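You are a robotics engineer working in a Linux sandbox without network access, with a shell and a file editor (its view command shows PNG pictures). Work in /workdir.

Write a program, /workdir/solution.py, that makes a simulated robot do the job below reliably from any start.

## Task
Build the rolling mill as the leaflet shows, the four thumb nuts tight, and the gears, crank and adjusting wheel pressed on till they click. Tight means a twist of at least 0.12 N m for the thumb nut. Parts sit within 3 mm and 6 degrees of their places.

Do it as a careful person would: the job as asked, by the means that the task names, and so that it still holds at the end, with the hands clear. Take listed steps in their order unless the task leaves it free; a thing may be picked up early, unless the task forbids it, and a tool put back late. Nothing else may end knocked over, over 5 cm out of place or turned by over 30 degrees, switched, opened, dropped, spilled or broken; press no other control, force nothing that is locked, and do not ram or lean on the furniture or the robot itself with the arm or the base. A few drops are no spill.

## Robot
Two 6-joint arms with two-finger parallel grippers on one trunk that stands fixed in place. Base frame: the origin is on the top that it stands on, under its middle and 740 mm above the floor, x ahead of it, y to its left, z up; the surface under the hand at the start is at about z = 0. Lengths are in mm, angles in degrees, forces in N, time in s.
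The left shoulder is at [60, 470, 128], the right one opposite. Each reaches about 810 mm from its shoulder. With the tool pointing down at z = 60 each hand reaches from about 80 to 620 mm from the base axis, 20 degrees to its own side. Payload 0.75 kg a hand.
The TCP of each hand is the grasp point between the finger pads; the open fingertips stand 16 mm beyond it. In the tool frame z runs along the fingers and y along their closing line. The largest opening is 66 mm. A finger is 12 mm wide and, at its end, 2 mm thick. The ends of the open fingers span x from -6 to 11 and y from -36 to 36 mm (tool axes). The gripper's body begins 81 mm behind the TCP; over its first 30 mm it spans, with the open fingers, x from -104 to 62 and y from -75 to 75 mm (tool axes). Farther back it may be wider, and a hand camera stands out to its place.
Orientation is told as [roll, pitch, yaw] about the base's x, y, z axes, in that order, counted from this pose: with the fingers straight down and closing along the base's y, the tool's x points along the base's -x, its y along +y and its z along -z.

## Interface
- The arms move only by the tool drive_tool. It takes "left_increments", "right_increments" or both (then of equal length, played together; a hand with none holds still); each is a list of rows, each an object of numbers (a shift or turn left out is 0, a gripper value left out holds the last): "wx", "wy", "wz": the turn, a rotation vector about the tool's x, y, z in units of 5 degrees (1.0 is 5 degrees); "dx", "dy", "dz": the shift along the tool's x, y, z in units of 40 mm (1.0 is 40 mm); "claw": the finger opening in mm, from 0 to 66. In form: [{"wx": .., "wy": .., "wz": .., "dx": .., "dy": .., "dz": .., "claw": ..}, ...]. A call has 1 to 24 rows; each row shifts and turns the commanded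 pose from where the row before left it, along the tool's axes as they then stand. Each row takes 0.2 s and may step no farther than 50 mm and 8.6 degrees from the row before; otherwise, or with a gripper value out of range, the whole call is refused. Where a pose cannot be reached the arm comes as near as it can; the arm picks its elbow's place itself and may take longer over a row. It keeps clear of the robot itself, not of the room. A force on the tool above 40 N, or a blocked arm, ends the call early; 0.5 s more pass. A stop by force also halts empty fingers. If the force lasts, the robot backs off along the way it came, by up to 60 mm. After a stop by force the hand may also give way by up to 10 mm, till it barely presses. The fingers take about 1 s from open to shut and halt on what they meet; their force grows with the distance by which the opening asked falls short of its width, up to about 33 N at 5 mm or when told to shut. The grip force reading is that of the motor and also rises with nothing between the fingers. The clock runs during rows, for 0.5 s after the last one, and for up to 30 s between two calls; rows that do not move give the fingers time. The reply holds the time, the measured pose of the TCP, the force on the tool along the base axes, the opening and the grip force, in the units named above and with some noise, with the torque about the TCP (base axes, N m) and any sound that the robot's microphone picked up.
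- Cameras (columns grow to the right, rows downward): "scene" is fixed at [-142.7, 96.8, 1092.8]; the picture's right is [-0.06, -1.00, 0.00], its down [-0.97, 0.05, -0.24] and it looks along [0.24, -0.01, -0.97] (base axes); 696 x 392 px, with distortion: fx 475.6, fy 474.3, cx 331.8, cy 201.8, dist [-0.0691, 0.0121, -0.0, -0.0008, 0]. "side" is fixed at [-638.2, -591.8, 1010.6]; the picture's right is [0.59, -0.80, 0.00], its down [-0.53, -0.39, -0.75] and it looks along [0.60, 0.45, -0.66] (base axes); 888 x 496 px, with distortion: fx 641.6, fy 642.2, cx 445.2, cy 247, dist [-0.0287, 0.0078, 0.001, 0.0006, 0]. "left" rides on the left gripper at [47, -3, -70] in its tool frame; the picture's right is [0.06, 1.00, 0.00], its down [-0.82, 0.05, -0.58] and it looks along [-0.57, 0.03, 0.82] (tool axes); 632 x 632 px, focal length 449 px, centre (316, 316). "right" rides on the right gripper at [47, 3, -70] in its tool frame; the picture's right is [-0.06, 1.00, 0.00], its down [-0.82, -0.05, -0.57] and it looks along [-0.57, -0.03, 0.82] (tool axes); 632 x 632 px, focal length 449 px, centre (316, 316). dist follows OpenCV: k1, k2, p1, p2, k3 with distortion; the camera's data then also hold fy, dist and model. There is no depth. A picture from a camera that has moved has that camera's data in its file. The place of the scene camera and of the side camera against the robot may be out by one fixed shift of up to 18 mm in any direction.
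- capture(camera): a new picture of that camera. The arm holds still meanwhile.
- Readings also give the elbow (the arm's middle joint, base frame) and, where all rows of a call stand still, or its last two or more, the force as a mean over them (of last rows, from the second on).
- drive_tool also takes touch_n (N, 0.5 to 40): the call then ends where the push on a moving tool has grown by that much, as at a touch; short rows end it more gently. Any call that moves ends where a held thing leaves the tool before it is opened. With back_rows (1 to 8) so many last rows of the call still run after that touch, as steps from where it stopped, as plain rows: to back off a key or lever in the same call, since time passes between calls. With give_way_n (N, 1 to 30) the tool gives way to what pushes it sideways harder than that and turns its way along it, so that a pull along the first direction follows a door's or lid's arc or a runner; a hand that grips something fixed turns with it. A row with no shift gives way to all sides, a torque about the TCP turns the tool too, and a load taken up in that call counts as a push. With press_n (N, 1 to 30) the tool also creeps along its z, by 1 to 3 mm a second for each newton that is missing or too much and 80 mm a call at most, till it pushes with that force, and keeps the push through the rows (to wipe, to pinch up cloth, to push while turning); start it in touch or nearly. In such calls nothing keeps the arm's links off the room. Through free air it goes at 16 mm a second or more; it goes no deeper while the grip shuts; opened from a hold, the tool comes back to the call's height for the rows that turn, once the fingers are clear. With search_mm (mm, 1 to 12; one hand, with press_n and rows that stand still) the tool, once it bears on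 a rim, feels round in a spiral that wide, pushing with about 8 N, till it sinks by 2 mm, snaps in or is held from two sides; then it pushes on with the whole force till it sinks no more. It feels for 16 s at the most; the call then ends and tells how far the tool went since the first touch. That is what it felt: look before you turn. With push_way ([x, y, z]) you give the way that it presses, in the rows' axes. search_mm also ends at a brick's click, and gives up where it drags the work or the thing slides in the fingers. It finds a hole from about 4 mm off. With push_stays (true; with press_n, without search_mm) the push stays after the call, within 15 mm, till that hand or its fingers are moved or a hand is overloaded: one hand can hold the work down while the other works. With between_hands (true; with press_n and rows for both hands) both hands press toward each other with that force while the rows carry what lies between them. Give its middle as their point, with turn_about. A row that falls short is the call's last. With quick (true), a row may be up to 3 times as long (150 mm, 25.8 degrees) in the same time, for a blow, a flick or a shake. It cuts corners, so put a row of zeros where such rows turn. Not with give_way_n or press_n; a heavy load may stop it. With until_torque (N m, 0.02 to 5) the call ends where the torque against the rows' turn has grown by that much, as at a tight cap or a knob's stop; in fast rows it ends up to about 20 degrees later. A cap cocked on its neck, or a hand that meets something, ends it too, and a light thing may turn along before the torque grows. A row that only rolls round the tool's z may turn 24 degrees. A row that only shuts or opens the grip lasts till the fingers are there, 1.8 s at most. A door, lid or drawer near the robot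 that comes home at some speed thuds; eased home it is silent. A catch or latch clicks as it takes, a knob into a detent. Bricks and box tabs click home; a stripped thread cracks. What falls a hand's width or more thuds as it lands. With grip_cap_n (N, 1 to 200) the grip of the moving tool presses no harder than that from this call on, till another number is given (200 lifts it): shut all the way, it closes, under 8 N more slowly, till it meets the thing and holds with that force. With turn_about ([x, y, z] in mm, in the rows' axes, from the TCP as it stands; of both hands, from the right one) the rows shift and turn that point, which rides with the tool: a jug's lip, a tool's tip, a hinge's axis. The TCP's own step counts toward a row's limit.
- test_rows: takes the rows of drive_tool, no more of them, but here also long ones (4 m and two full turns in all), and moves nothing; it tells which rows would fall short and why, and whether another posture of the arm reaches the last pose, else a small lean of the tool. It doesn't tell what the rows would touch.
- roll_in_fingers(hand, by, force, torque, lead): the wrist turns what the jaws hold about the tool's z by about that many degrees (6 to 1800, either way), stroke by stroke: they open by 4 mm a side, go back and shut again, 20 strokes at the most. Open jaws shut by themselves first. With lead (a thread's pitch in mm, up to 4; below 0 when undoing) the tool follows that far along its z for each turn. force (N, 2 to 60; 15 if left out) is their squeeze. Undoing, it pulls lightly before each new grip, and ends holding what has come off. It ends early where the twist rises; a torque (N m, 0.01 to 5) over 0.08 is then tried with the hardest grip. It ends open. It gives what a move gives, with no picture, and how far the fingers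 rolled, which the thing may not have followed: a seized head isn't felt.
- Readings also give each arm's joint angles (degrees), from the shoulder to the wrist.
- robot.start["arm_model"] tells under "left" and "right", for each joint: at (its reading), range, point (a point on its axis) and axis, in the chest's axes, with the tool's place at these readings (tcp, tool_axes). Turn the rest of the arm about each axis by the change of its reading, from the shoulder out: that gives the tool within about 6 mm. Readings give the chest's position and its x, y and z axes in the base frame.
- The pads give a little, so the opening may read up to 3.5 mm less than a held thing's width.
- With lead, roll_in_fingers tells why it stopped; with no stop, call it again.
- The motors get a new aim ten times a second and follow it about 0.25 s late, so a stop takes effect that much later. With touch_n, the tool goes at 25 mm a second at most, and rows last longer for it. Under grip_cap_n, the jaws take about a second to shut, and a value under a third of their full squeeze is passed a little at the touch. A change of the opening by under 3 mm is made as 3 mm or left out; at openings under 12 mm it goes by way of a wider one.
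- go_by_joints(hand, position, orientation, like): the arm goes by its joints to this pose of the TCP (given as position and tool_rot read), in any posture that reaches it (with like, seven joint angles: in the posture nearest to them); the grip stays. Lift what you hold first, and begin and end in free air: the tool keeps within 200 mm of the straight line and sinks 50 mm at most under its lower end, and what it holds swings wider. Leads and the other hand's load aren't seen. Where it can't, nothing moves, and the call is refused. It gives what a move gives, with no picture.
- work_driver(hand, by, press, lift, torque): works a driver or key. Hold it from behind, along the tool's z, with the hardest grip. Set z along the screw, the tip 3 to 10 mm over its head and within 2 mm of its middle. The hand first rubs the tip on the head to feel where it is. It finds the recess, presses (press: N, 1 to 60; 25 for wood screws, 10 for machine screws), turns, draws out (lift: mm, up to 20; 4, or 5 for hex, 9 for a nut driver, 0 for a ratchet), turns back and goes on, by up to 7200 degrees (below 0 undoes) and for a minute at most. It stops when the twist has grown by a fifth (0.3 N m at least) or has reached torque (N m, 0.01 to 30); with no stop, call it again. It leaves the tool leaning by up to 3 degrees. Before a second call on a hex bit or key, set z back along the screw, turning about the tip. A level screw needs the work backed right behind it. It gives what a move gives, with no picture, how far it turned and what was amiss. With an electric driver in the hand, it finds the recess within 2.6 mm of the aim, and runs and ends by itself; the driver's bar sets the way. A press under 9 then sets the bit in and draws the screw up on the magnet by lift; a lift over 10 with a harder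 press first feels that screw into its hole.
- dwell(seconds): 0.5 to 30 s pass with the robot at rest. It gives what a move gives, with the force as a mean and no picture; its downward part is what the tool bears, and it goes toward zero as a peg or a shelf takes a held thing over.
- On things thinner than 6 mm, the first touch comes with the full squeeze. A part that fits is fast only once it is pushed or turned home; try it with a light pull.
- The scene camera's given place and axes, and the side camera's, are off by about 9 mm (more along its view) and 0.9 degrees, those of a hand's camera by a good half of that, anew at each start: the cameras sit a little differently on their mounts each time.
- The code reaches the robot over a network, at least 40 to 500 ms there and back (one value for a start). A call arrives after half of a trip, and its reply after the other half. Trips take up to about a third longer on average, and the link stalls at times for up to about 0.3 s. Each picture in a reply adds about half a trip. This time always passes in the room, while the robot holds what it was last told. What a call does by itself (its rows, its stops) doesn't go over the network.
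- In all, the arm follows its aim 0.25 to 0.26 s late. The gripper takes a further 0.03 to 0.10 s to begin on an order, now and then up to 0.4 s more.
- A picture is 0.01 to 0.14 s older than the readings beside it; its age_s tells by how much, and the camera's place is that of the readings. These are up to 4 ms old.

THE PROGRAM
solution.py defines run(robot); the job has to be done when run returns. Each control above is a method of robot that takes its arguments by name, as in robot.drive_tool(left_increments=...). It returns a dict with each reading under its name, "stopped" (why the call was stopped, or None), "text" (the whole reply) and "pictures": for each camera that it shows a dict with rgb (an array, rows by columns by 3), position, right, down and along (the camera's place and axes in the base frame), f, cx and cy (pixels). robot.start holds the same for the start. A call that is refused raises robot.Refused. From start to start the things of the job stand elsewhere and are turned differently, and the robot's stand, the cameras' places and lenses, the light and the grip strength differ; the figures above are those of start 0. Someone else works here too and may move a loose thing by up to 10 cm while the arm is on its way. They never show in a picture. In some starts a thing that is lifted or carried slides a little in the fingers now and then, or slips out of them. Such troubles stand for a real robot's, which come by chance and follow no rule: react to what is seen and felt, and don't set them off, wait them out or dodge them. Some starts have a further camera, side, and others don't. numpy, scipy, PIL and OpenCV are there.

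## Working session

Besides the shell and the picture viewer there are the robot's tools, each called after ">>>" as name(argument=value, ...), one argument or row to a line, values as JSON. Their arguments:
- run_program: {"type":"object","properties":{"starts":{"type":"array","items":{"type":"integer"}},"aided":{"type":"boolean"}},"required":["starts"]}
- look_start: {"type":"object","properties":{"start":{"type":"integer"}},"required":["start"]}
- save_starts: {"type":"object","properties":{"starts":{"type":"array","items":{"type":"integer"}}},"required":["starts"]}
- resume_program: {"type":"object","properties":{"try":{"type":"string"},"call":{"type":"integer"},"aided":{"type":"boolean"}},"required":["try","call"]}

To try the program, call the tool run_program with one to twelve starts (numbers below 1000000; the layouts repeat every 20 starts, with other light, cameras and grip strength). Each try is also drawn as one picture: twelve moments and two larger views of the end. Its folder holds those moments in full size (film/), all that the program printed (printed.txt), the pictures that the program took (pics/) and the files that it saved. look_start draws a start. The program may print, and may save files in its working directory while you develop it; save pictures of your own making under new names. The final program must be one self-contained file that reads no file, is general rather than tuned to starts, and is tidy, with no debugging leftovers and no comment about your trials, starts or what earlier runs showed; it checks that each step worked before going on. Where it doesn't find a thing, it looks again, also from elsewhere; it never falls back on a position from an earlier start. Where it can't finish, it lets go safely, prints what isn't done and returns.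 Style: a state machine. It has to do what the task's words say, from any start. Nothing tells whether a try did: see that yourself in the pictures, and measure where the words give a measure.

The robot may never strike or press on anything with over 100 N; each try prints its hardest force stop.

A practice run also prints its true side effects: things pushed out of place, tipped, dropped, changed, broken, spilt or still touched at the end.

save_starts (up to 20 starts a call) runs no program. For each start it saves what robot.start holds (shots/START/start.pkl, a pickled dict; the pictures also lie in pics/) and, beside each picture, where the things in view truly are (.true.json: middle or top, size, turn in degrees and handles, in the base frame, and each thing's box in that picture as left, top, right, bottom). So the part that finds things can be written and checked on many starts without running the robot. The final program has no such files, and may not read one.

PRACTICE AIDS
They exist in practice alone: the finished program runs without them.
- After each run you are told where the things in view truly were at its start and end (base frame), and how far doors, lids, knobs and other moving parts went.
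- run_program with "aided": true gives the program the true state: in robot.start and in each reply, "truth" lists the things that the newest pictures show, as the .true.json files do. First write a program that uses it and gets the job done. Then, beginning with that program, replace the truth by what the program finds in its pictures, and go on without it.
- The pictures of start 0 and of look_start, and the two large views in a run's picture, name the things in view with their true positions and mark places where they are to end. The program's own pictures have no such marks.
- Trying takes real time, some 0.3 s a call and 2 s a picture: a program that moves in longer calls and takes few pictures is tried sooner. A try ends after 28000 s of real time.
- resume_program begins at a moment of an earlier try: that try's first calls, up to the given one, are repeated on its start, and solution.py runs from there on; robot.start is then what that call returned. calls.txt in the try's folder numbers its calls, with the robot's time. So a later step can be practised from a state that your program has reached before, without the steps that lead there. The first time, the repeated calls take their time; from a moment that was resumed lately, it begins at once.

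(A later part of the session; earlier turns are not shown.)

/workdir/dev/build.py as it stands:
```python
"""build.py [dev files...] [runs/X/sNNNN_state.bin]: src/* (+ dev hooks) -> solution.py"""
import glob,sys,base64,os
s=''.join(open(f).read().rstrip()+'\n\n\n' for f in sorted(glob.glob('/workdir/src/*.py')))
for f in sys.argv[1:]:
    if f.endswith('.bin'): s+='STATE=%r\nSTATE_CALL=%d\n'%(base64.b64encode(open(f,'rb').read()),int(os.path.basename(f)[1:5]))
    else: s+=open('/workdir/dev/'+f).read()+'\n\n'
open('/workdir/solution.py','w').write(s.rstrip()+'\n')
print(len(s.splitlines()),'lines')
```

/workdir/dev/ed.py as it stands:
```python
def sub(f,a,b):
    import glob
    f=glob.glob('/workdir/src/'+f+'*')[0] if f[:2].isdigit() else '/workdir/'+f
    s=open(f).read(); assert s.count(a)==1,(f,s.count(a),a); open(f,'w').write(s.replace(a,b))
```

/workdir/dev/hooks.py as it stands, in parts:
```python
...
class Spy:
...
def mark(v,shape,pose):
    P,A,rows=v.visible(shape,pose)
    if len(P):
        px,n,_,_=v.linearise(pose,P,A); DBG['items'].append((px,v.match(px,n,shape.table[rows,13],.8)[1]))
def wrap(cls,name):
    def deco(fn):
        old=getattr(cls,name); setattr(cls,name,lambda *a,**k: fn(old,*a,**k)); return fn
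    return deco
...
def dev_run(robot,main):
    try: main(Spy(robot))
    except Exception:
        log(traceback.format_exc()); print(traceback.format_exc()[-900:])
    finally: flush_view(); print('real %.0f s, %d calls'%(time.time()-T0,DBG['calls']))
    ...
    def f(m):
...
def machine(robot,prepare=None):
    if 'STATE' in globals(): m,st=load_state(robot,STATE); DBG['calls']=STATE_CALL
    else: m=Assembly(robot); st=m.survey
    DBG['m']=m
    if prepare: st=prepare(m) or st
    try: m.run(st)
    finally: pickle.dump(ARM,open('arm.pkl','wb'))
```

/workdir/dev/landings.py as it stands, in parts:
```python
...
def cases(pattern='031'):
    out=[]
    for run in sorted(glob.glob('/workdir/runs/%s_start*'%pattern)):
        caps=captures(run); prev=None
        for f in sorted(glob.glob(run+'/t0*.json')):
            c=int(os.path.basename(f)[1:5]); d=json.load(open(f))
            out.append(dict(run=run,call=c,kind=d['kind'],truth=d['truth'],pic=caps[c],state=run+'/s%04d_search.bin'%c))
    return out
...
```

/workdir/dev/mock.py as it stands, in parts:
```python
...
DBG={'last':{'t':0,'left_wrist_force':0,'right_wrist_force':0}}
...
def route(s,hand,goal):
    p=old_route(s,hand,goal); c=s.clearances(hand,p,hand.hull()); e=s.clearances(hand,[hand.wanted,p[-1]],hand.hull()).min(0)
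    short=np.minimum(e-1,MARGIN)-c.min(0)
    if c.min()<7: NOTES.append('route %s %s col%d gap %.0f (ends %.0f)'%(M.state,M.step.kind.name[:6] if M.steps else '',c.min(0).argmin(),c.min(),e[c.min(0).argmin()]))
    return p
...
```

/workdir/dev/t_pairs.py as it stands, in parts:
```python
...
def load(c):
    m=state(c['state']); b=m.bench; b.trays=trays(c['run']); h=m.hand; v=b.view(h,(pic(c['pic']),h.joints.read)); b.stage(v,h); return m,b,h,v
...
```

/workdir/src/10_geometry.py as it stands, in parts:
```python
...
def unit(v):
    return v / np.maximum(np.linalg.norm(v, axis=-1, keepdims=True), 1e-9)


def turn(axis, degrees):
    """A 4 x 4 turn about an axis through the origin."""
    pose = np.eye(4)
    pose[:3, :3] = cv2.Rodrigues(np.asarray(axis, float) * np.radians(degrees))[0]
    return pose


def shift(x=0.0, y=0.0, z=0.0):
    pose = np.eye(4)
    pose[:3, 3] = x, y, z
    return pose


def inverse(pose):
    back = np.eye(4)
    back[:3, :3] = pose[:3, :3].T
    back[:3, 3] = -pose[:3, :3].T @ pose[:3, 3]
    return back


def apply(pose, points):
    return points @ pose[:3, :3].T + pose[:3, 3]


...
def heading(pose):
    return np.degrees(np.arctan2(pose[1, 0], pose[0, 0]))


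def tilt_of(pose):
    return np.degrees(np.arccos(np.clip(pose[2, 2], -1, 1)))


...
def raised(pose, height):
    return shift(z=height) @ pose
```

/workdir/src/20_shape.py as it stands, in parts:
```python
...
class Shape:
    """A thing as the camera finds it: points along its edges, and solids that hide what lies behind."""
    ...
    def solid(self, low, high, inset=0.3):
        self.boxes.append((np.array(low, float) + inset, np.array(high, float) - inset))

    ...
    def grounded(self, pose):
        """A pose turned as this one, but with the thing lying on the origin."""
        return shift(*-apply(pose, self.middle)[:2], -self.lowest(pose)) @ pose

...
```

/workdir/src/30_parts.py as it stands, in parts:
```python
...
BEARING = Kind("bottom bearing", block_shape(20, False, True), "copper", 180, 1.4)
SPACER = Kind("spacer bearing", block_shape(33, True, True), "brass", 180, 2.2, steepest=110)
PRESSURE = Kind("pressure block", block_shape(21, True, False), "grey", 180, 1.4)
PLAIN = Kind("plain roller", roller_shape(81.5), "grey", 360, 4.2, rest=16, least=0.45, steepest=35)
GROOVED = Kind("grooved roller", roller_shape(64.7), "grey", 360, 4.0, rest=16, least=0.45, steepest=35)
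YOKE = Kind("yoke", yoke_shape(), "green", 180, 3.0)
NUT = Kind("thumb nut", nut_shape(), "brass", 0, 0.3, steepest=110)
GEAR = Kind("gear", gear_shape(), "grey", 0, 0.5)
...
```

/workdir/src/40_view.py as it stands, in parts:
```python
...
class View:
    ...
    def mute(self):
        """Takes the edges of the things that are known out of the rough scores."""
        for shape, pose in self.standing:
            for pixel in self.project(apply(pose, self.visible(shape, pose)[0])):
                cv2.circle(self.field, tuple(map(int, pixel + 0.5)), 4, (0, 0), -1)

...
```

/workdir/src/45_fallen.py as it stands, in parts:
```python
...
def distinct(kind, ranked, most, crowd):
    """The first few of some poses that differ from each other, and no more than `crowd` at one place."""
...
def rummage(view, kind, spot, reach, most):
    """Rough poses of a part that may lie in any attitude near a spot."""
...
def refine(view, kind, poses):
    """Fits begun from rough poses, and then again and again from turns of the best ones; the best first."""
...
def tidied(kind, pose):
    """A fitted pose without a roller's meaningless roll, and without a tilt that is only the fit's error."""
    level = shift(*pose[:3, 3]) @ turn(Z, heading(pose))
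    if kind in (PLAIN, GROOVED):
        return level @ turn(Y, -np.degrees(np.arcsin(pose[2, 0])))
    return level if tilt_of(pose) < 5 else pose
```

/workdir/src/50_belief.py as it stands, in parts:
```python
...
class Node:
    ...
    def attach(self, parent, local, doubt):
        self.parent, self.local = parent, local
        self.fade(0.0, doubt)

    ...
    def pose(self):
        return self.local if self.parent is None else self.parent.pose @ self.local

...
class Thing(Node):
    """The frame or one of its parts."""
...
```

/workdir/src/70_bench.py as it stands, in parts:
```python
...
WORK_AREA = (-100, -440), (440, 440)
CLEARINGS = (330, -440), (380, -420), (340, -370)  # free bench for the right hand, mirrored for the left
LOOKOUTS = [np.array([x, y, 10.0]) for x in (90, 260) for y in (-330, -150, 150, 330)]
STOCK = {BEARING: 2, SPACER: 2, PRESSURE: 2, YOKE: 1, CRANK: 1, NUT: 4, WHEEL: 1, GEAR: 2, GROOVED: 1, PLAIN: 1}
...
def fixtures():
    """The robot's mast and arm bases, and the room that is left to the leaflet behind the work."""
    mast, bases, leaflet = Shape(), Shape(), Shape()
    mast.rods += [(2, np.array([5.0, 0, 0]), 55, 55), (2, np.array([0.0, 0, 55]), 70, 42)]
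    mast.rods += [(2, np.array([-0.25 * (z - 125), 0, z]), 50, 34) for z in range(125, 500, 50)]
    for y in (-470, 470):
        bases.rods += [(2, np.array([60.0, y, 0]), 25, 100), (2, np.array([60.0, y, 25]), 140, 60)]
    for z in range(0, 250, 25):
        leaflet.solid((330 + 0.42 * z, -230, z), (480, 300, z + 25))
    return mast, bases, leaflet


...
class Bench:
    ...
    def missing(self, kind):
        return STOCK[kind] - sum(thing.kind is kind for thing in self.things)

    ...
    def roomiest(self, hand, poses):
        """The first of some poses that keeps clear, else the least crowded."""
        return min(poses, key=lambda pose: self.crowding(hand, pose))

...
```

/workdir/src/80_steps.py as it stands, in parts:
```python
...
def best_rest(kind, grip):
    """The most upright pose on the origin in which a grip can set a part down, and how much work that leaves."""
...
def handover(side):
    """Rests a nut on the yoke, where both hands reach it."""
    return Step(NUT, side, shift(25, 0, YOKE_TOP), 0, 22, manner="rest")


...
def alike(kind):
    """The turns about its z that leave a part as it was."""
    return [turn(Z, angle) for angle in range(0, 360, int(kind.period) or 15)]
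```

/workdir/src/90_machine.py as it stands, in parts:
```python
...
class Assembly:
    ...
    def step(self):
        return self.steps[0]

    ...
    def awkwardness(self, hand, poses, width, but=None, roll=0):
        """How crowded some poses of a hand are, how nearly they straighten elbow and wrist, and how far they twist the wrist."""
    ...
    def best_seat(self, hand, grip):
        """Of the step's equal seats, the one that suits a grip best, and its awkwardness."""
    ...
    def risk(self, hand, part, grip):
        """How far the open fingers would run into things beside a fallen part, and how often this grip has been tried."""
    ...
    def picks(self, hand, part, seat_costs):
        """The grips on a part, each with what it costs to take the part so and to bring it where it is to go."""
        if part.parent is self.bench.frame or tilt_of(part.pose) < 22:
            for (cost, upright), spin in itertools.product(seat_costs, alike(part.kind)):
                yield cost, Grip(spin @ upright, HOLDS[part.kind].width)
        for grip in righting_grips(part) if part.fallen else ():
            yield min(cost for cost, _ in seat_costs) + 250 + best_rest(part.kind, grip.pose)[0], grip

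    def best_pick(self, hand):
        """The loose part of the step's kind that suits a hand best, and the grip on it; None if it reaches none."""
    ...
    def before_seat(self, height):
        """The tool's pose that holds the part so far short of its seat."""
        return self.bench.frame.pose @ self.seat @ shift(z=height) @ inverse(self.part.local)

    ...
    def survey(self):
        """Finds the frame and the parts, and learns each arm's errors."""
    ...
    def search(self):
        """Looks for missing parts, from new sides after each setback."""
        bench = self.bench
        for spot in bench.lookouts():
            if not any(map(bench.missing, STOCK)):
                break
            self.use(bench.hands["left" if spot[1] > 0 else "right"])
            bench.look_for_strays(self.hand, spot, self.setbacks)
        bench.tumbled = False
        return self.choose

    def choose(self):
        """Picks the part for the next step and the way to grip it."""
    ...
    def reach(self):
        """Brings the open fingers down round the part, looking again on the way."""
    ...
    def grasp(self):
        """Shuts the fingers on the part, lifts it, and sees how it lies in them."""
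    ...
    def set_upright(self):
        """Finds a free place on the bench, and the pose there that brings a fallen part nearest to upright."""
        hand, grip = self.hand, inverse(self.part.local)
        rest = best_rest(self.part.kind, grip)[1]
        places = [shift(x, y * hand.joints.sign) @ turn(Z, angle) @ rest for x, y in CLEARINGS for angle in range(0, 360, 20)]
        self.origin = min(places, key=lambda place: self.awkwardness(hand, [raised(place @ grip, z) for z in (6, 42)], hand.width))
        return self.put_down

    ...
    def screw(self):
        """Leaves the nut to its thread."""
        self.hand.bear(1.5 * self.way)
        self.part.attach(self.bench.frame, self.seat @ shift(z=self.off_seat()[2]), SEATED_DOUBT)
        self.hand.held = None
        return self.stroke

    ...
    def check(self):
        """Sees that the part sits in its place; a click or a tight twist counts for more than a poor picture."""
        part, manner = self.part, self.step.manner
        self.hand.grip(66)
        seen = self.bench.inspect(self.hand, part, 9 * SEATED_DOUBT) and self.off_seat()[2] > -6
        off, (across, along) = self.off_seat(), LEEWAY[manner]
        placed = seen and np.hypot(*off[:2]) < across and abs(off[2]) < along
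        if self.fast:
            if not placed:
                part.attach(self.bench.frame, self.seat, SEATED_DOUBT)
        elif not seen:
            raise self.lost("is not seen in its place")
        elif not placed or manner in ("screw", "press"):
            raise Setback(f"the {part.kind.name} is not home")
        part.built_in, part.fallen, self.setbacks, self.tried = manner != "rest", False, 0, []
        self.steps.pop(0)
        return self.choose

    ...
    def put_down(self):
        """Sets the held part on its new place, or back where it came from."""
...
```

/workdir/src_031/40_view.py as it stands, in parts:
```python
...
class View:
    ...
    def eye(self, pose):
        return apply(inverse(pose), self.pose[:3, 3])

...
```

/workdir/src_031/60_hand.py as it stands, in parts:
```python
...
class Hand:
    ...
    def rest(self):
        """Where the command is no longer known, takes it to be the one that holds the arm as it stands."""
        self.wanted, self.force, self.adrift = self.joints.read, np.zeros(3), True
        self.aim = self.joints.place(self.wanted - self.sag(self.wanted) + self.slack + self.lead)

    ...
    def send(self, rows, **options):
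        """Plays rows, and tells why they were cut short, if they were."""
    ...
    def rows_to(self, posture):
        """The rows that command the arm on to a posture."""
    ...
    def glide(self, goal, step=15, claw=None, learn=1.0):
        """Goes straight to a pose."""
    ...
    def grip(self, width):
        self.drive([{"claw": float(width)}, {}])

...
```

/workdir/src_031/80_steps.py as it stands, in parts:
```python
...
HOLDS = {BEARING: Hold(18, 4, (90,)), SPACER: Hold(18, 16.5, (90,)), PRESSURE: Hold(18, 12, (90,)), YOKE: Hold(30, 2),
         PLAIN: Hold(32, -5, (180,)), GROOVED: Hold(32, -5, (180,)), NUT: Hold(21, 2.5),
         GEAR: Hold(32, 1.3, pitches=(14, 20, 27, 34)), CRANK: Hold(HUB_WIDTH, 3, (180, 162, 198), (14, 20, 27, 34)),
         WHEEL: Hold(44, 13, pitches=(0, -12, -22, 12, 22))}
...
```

View /workdir/start0/pics/000_side.png

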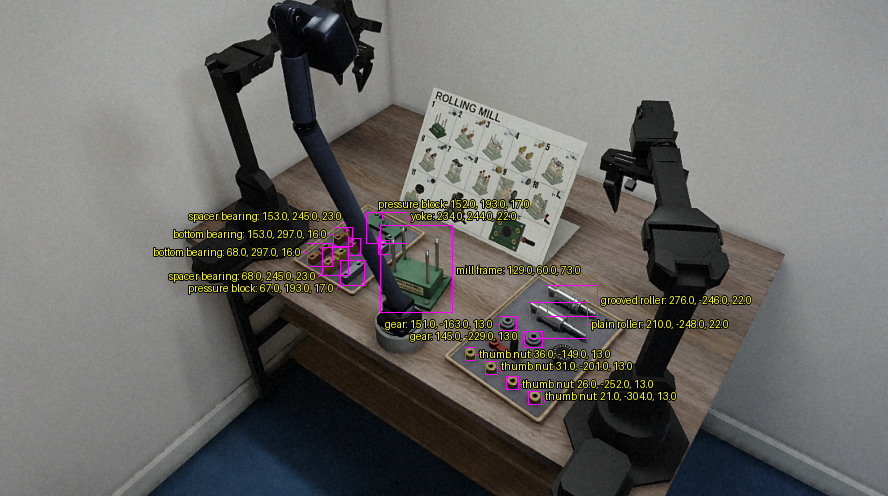

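```bash
cd /workdir; python3 - <<'E'
exec(open('/workdir/dev/ed.py').read())
sub('70','''    """The robot's mast and arm bases, and the room that is left to the leaflet behind the work."""
    mast, bases, leaflet = Shape(), Shape(), Shape()''','''    """The robot's mast and arm bases, and the room that is left to the leaflet and the walls."""
    mast, bases, room = Shape(), Shape(), Shape()''')
sub('70','''        leaflet.solid((330 + 0.42 * z, -230, z), (480, 300, z + 25))
    return mast, bases, leaflet''','''        room.solid((330 + 0.42 * z, -230, z), (480, 300, z + 25))
    room.solid((-200, 575, 0), (700, 700, 900))
    room.solid((580, -700, 0), (700, 700, 900))
    return mast, bases, room''')
sub('90','if part.parent is self.bench.frame or tilt_of(part.pose) < 22:','if not part.fallen or tilt_of(part.pose) < 22:')
sub('90','''        part.built_in, part.fallen, self.setbacks, self.tried = manner != "rest", False, 0, []''','''        part.built_in, self.setbacks, self.tried = manner != "rest", 0, []''')
sub('90','''        hand.held = None
        hand.grip(HOLDS[part.kind].width + 10)''','''        hand.held, part.fallen = None, False
        hand.grip(HOLDS[part.kind].width + 10)''')
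sub('90','        bench.tumbled = False\n','        bench.tumbled &= any(map(bench.missing, STOCK))\n')
E
cat >> dev/hooks.py <<'E'
def _centre(kind,pose):
    return apply(pose,{YOKE:16*Z,PLAIN:14.7*X,GROOVED:6.3*X,NUT:7*Z,GEAR:7*Z,BEARING:10*Z,PRESSURE:10.5*Z,SPACER:16.5*Z}.get(kind,0*Z))
def versus(kind,pose):
    c=_centre(kind,pose); ts=[t for t in DBG['truth'] or [] if t['name']==kind.name]
    s='at %s tilt %.0f head %.0f'%(c.round(0),tilt_of(pose),heading(pose))
    if ts:
        t=min(ts,key=lambda t:np.linalg.norm(c-t['centre'])); s+=' TRUE off %s tilt %s'%((c-t['centre']).round(0),t.get('tilt'))
    return s
_agree=agree
def agree(views,kind,pose):
    fs=_agree(views,kind,pose)
    if fs: DBG['agreed'].append(fs)
    return fs
@wrap(Bench,'examine')
def _(old,self,first,hand,kind,guess):
    log('  examine',kind.name,versus(kind,guess)); DBG['agreed']=[]; n=len(self.things); old(self,first,hand,kind,guess)
    ranked=sorted(DBG['agreed'],key=lambda fs:-sum(f.merit for f in fs))
    for p in distinct(kind,[fs[-1].pose for fs in ranked],3,3):
        fs=[fs for fs in ranked if fs[-1].pose is p][0]
        log('   hyp m%.0f'%sum(f.merit for f in fs),' '.join('%.2f/%.0f'%(f.score,f.seen) for f in fs),versus(kind,p))
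    if ranked and DBG['view'] is not None: mark(DBG['view'],kind.shape,ranked[0][-1].pose)
    log('  EXAMINED',kind.name,'admitted' if len(self.things)>n else 'refused')
@wrap(Bench,'forget')
def _(old,self,t):
    if t in self.things: log('  forget',t.kind.name,t.pose[:3,3])
    old(self,t)
@wrap(Bench,'find_trays')
def _(old,self,v):
    n=len(self.trays); old(self,v)
    if len(self.trays)>n: log('   tray found')
@wrap(Assembly,'best_pick')
def _(old,m,hand):
    r=old(m,hand)
    if r and r[0].fallen:
        p,g=r; T=p.pose@g.pose
        log('  PICK',p.kind.name,'righting' if g.righting else 'normal','w',g.width,'lean %.0f cam %.2f'%(180-tilt_of(T),T[2,0]),'risk %.0f'%m.risk(hand,p,g),'awk %.0f'%m.awkwardness(hand,[T],g.width+14,p),'rest tilt %.0f'%tilt_of(best_rest(p.kind,g.pose)[1]) if g.righting else '')
    return r
E
cat > dev/x_drop2.py <<'E'
exec_drop=None
def let_fall(m,rng):
    """dev only: carry as usual, but open the fingers on the way"""
    bench,hand=m.bench,m.hand
    m.seat=m.best_seat(hand,inverse(m.part.local))[1]
    goal=bench.roomiest(hand,[m.before_seat(m.step.reach+s) for s in (28,22,16,11,6)])
    path=bench.route(hand,goal); k=int(min(rng.integers(3,8),len(path)-3)); rows=[]
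    for posture in path[:k+3]: rows+=hand.rows_to(posture)
    rows[min(k,len(rows)-2)]['claw']=min(hand.width+12,66); hand.send(rows); log('LET FALL',m.part.kind.name,'row',k,'at',m.part.pose[:3,3])
class Reached(BaseException): pass
def prep(m):
    rng=np.random.default_rng(SEED+int(m.robot.start['pictures']['scene']['rgb'].sum()))
    m.survey(); steps=leaflet(); steps[9]=handover('right')
    def carry(): raise Reached
    for i in sorted(list(rng.choice(LEFT,NL,replace=False))+list(rng.choice(RIGHT,NR,replace=False)),key=lambda i:steps[i].side):
        m.steps=[steps[i]]; m.setbacks=0; m.tried=[]; t0=time.time()
        if time.time()-T0>LIMIT: break
        try:
            m.choose(); m.reach(); m.grasp(); home=m.origin; let_fall(m,rng); m.setbacks=1; m.hand.width=66 if m.hand.width>m.grip.width+2.5 else 0
            m.carry=carry; DBG['halt']=lambda m: time.time()-t0>PER
            try: m.run(m.recover); log('RESULT failed',steps[i].kind.name,'%.0fs'%(time.time()-t0)); print('failed',steps[i].kind.name); break
            except Reached:
                log('RESULT held',m.part.kind.name,'fallen',m.part.fallen,'picks',len(m.tried),'setbacks',m.setbacks,'%.0fs'%(time.time()-t0),versus(m.part.kind,m.part.pose))
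                if m.part.fallen: m.origin=shift(*home[:3,3])@turn(Z,heading(home)); m.part.fallen=False
                if m.part.kind.period<180 or m.part.kind.period==180:
                    m.origin=min([m.origin@s for s in alike(m.part.kind)],key=lambda o:m.awkwardness(m.hand,[o@inverse(m.part.local)],m.hand.width))
                m.put_down()
            finally: del m.carry
        except (Setback,m.robot.Refused) as e:
            log('skip',e); h=m.hand; h.rest(); h.grip(66); h.held=None; h.glide(raised(h.tool.pose,40))
        if any(map(m.bench.missing,STOCK)): log('still missing',[k.name for k in STOCK if m.bench.missing(k)]); break
    m.steps=[]; DBG['halt']=None; return m.finish
def run(robot): dev_run(robot,lambda r: machine(r,prep))
E
echo 'SEED=0; LEFT=[0,0,3,6,6]; RIGHT=[9,9,9,13,13,15,16,2]; NL=2; NR=1; LIMIT=1000; PER=500' > dev/x_cfg.py
OMP_NUM_THREADS=1 python3 dev/mock.py 0 3 2>&1 | cut -c1-600
cat > dev/t_plan.py <<'E'
exec(open('/workdir/dev/t_pairs.py').read().rsplit("if __name__",1)[0])
log=print
cs=cases(); pairs=[(a,b) for a,b in zip(cs,cs[1:]) if a['run']==b['run'] and a['kind']==b['kind'] and b['call']-a['call']<6]
for c,c2 in pairs:
    if '%s_%d'%(c['run'][-2:],c['call']) not in sys.argv: continue
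    m,b,h,v=load(c); kind=m.part.kind; v.mute(); DBG['truth']=c['truth']
    fit=refine(v,kind,rummage(v,kind,b.last_lost,150,60))[0]
    p=Thing(b.belief,kind); p.attach(None,tidied(kind,fit.pose),BETWEEN_VIEWS); p.fallen=True; b.things.append(p)
    m.steps=[s for s in leaflet() if s.kind is kind and s.side==h.side][:1]; m.tried=[]
    for n in range(3):
        print(versus(kind,p.pose)); t0=time.time(); m.part,m.grip=m.best_pick(h); print('  %.1fs'%(time.time()-t0))
        if not m.grip.righting or m.part is not p: break
        h.held=p; p.attach(h.tool,inverse(m.grip.pose),BETWEEN_VIEWS); m.set_upright(); T=m.origin@m.grip.pose
        print('  place',m.origin[:3,3],'lean %.0f'%(180-tilt_of(T)),'q',h.posture(T),'awk %.0f'%m.awkwardness(h,[raised(T,6),raised(T,42)],m.grip.width))
        h.held=None; o=m.origin; up=o[2,:3]; ax=np.argmax(np.abs(up)); tgt=np.sign(up[ax])*np.eye(3)[ax]
        if kind.period<180 and ax!=2: tgt=unit(up*[1,1,0])
        R_=np.eye(4); R_[:3,:3]=Rotation.align_vectors([up],[tgt])[0].as_matrix()
        p.attach(None,shift(*o[:2,3])@kind.shape.grounded(o@R_),BETWEEN_VIEWS)
E
OMP_NUM_THREADS=1 python3 dev/t_plan.py 64_132 66_110 69_67 77_71 61_167 66_53 2>&1 | tail -60
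```

```text
The rolling mill is built.
0 [129.  60.] -80 calls 529 q3 23 25s ['route reach bottom col0 gap 2 (ends 2)', 'sweep (-160, 40) from -139', 'sweep (-60, 160) from -46', 'g14', 'q45 -44 -57', 'g14', 'q45 -46 -50', 'c14', 'q45 -44 -57', 'a12']
The rolling mill is built.
3 [154.  36.] -103 calls 526 q3 36 28s ['route reach bottom col0 gap 4 (ends 4)', 'sweep (-80, 160) from -69', 'g14', 'q45 7 -57', 'g14', 'q45 -11 -51', 'c14', 'q45 -3 -59', 'a0']
at [ 177. -126.   19.] tilt 16 head 159 TRUE off [2. 0. 2.] tilt 16
  PICK gear normal w 32 lean 29 cam 0.42 risk 0 awk 172 
  3.3s
at [193. 105.  11.] tilt 173 head 80 TRUE off [12. -4. -0.] tilt 180
  PICK pressure block righting w 18 lean 29 cam -0.49 risk 0 awk 253 rest tilt 106
  0.5s
== set_upright pressure block inhand [0. 0. 0. 0. 0. 0.]
  place [339.48 440.    34.48] lean 38 q [  2.1   19.68 106.91   5.44  95.98   0.97] awk 225
at [339. 440.  30.] tilt 90 head -90 TRUE off [158. 331.  19.] tilt 180
  PICK pressure block righting w 18 lean 42 cam 0.67 risk 0 awk 53 rest tilt 2
  0.8s
== set_upright pressure block inhand [0. 0. 0. 0. 0. 0.]
  place [329.68 439.88   1.04] lean 46 q [ 34.55  -8.93 163.54  87.57 -32.69 -39.2 ] awk 246
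at [330. 440.  10.] tilt 0 head 110 TRUE off [149. 331.  -0.] tilt 180
  PICK pressure block normal w 18 lean 0 cam -0.00 risk 0 awk 96 
  0.7s
at [139. 139.  23.] tilt 16 head 52 TRUE off [-1. -1.  1.] tilt 16
  PICK pressure block normal w 18 lean 16 cam -0.11 risk 0 awk 7 
  0.7s
at [156. 153.  32.] tilt 40 head -121 TRUE off [-1. -1.  0.] tilt 41
  PICK spacer bearing righting w 18 lean 37 cam -0.10 risk 0 awk 13 rest tilt 2
  0.5s
== set_upright spacer bearing inhand [0. 0. 0. 0. 0. 0.]
  place [329.42 440.     1.04] lean 14 q [  6.14   9.63 120.2   -0.51  63.43   4.19] awk 234
at [329. 440.  16.] tilt 0 head 90 TRUE off [172. 286. -16.] tilt 41
  PICK spacer bearing normal w 18 lean 0 cam -0.00 risk 0 awk 29 
  0.4s
at [158. 168.  18.] tilt 90 head 146 TRUE off [-5. -1.  3.] tilt 90
  PICK pressure block righting w 60 lean 30 cam 0.50 risk 0 awk 207 rest tilt 14
  0.6s
== set_upright pressure block inhand [0. 0. 0. 0. 0. 0.]
  place [327.76 439.18   2.15] lean 46 q [ 31.79  -7.24 162.11  82.03 -36.39 -36.9 ] awk 258
at [328. 439.  10.] tilt 0 head 20 TRUE off [165. 270.  -5.] tilt 90
  PICK pressure block normal w 18 lean 0 cam -0.00 risk 0 awk 106 
  0.7s
at [194. 214.  18.] tilt 87 head 131 TRUE off [-1.  0.  3.] tilt 90
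  PICK bottom bearing righting w 60 lean 51 cam -0.78 risk 396 awk 438 rest tilt 4
  0.7s
== set_upright bottom bearing inhand [0. 0. 0. 0. 0. 0.]
  place [330.74 440.     0.62] lean 32 q [  6.02  21.14 110.45  -2.05  80.31   1.28] awk 213
at [331. 440.  10.] tilt 0 head 180 TRUE off [136. 226.  -5.] tilt 90
  PICK bottom bearing normal w 18 lean 0 cam -0.00 risk 0 awk 303 
  0.7s
```

```bash
cd /workdir; python3 - <<'E'
exec(open('/workdir/dev/ed.py').read())
sub('70','(330, -440), (380, -420), (340, -370)','(330, -440), (390, -430), (450, -430)')
E
OMP_NUM_THREADS=1 python3 dev/t_plan.py 69_67 2>&1 | tail -8; python3 dev/build.py hooks.py x_cfg.py x_drop2.py
```

```text
at [158. 168.  18.] tilt 90 head 146 TRUE off [-5. -1.  3.] tilt 90
  PICK pressure block righting w 60 lean 30 cam 0.50 risk 0 awk 207 rest tilt 14
  0.5s
== set_upright pressure block inhand [0. 0. 0. 0. 0. 0.]
  place [327.76 439.18   2.15] lean 46 q [ 31.79  -7.24 162.11  82.03 -36.39 -36.9 ] awk 258
at [328. 439.  10.] tilt 0 head 20 TRUE off [165. 270.  -5.] tilt 90
  PICK pressure block normal w 18 lean 0 cam -0.00 risk 0 awk 106 
  0.5s
2338 lines
```

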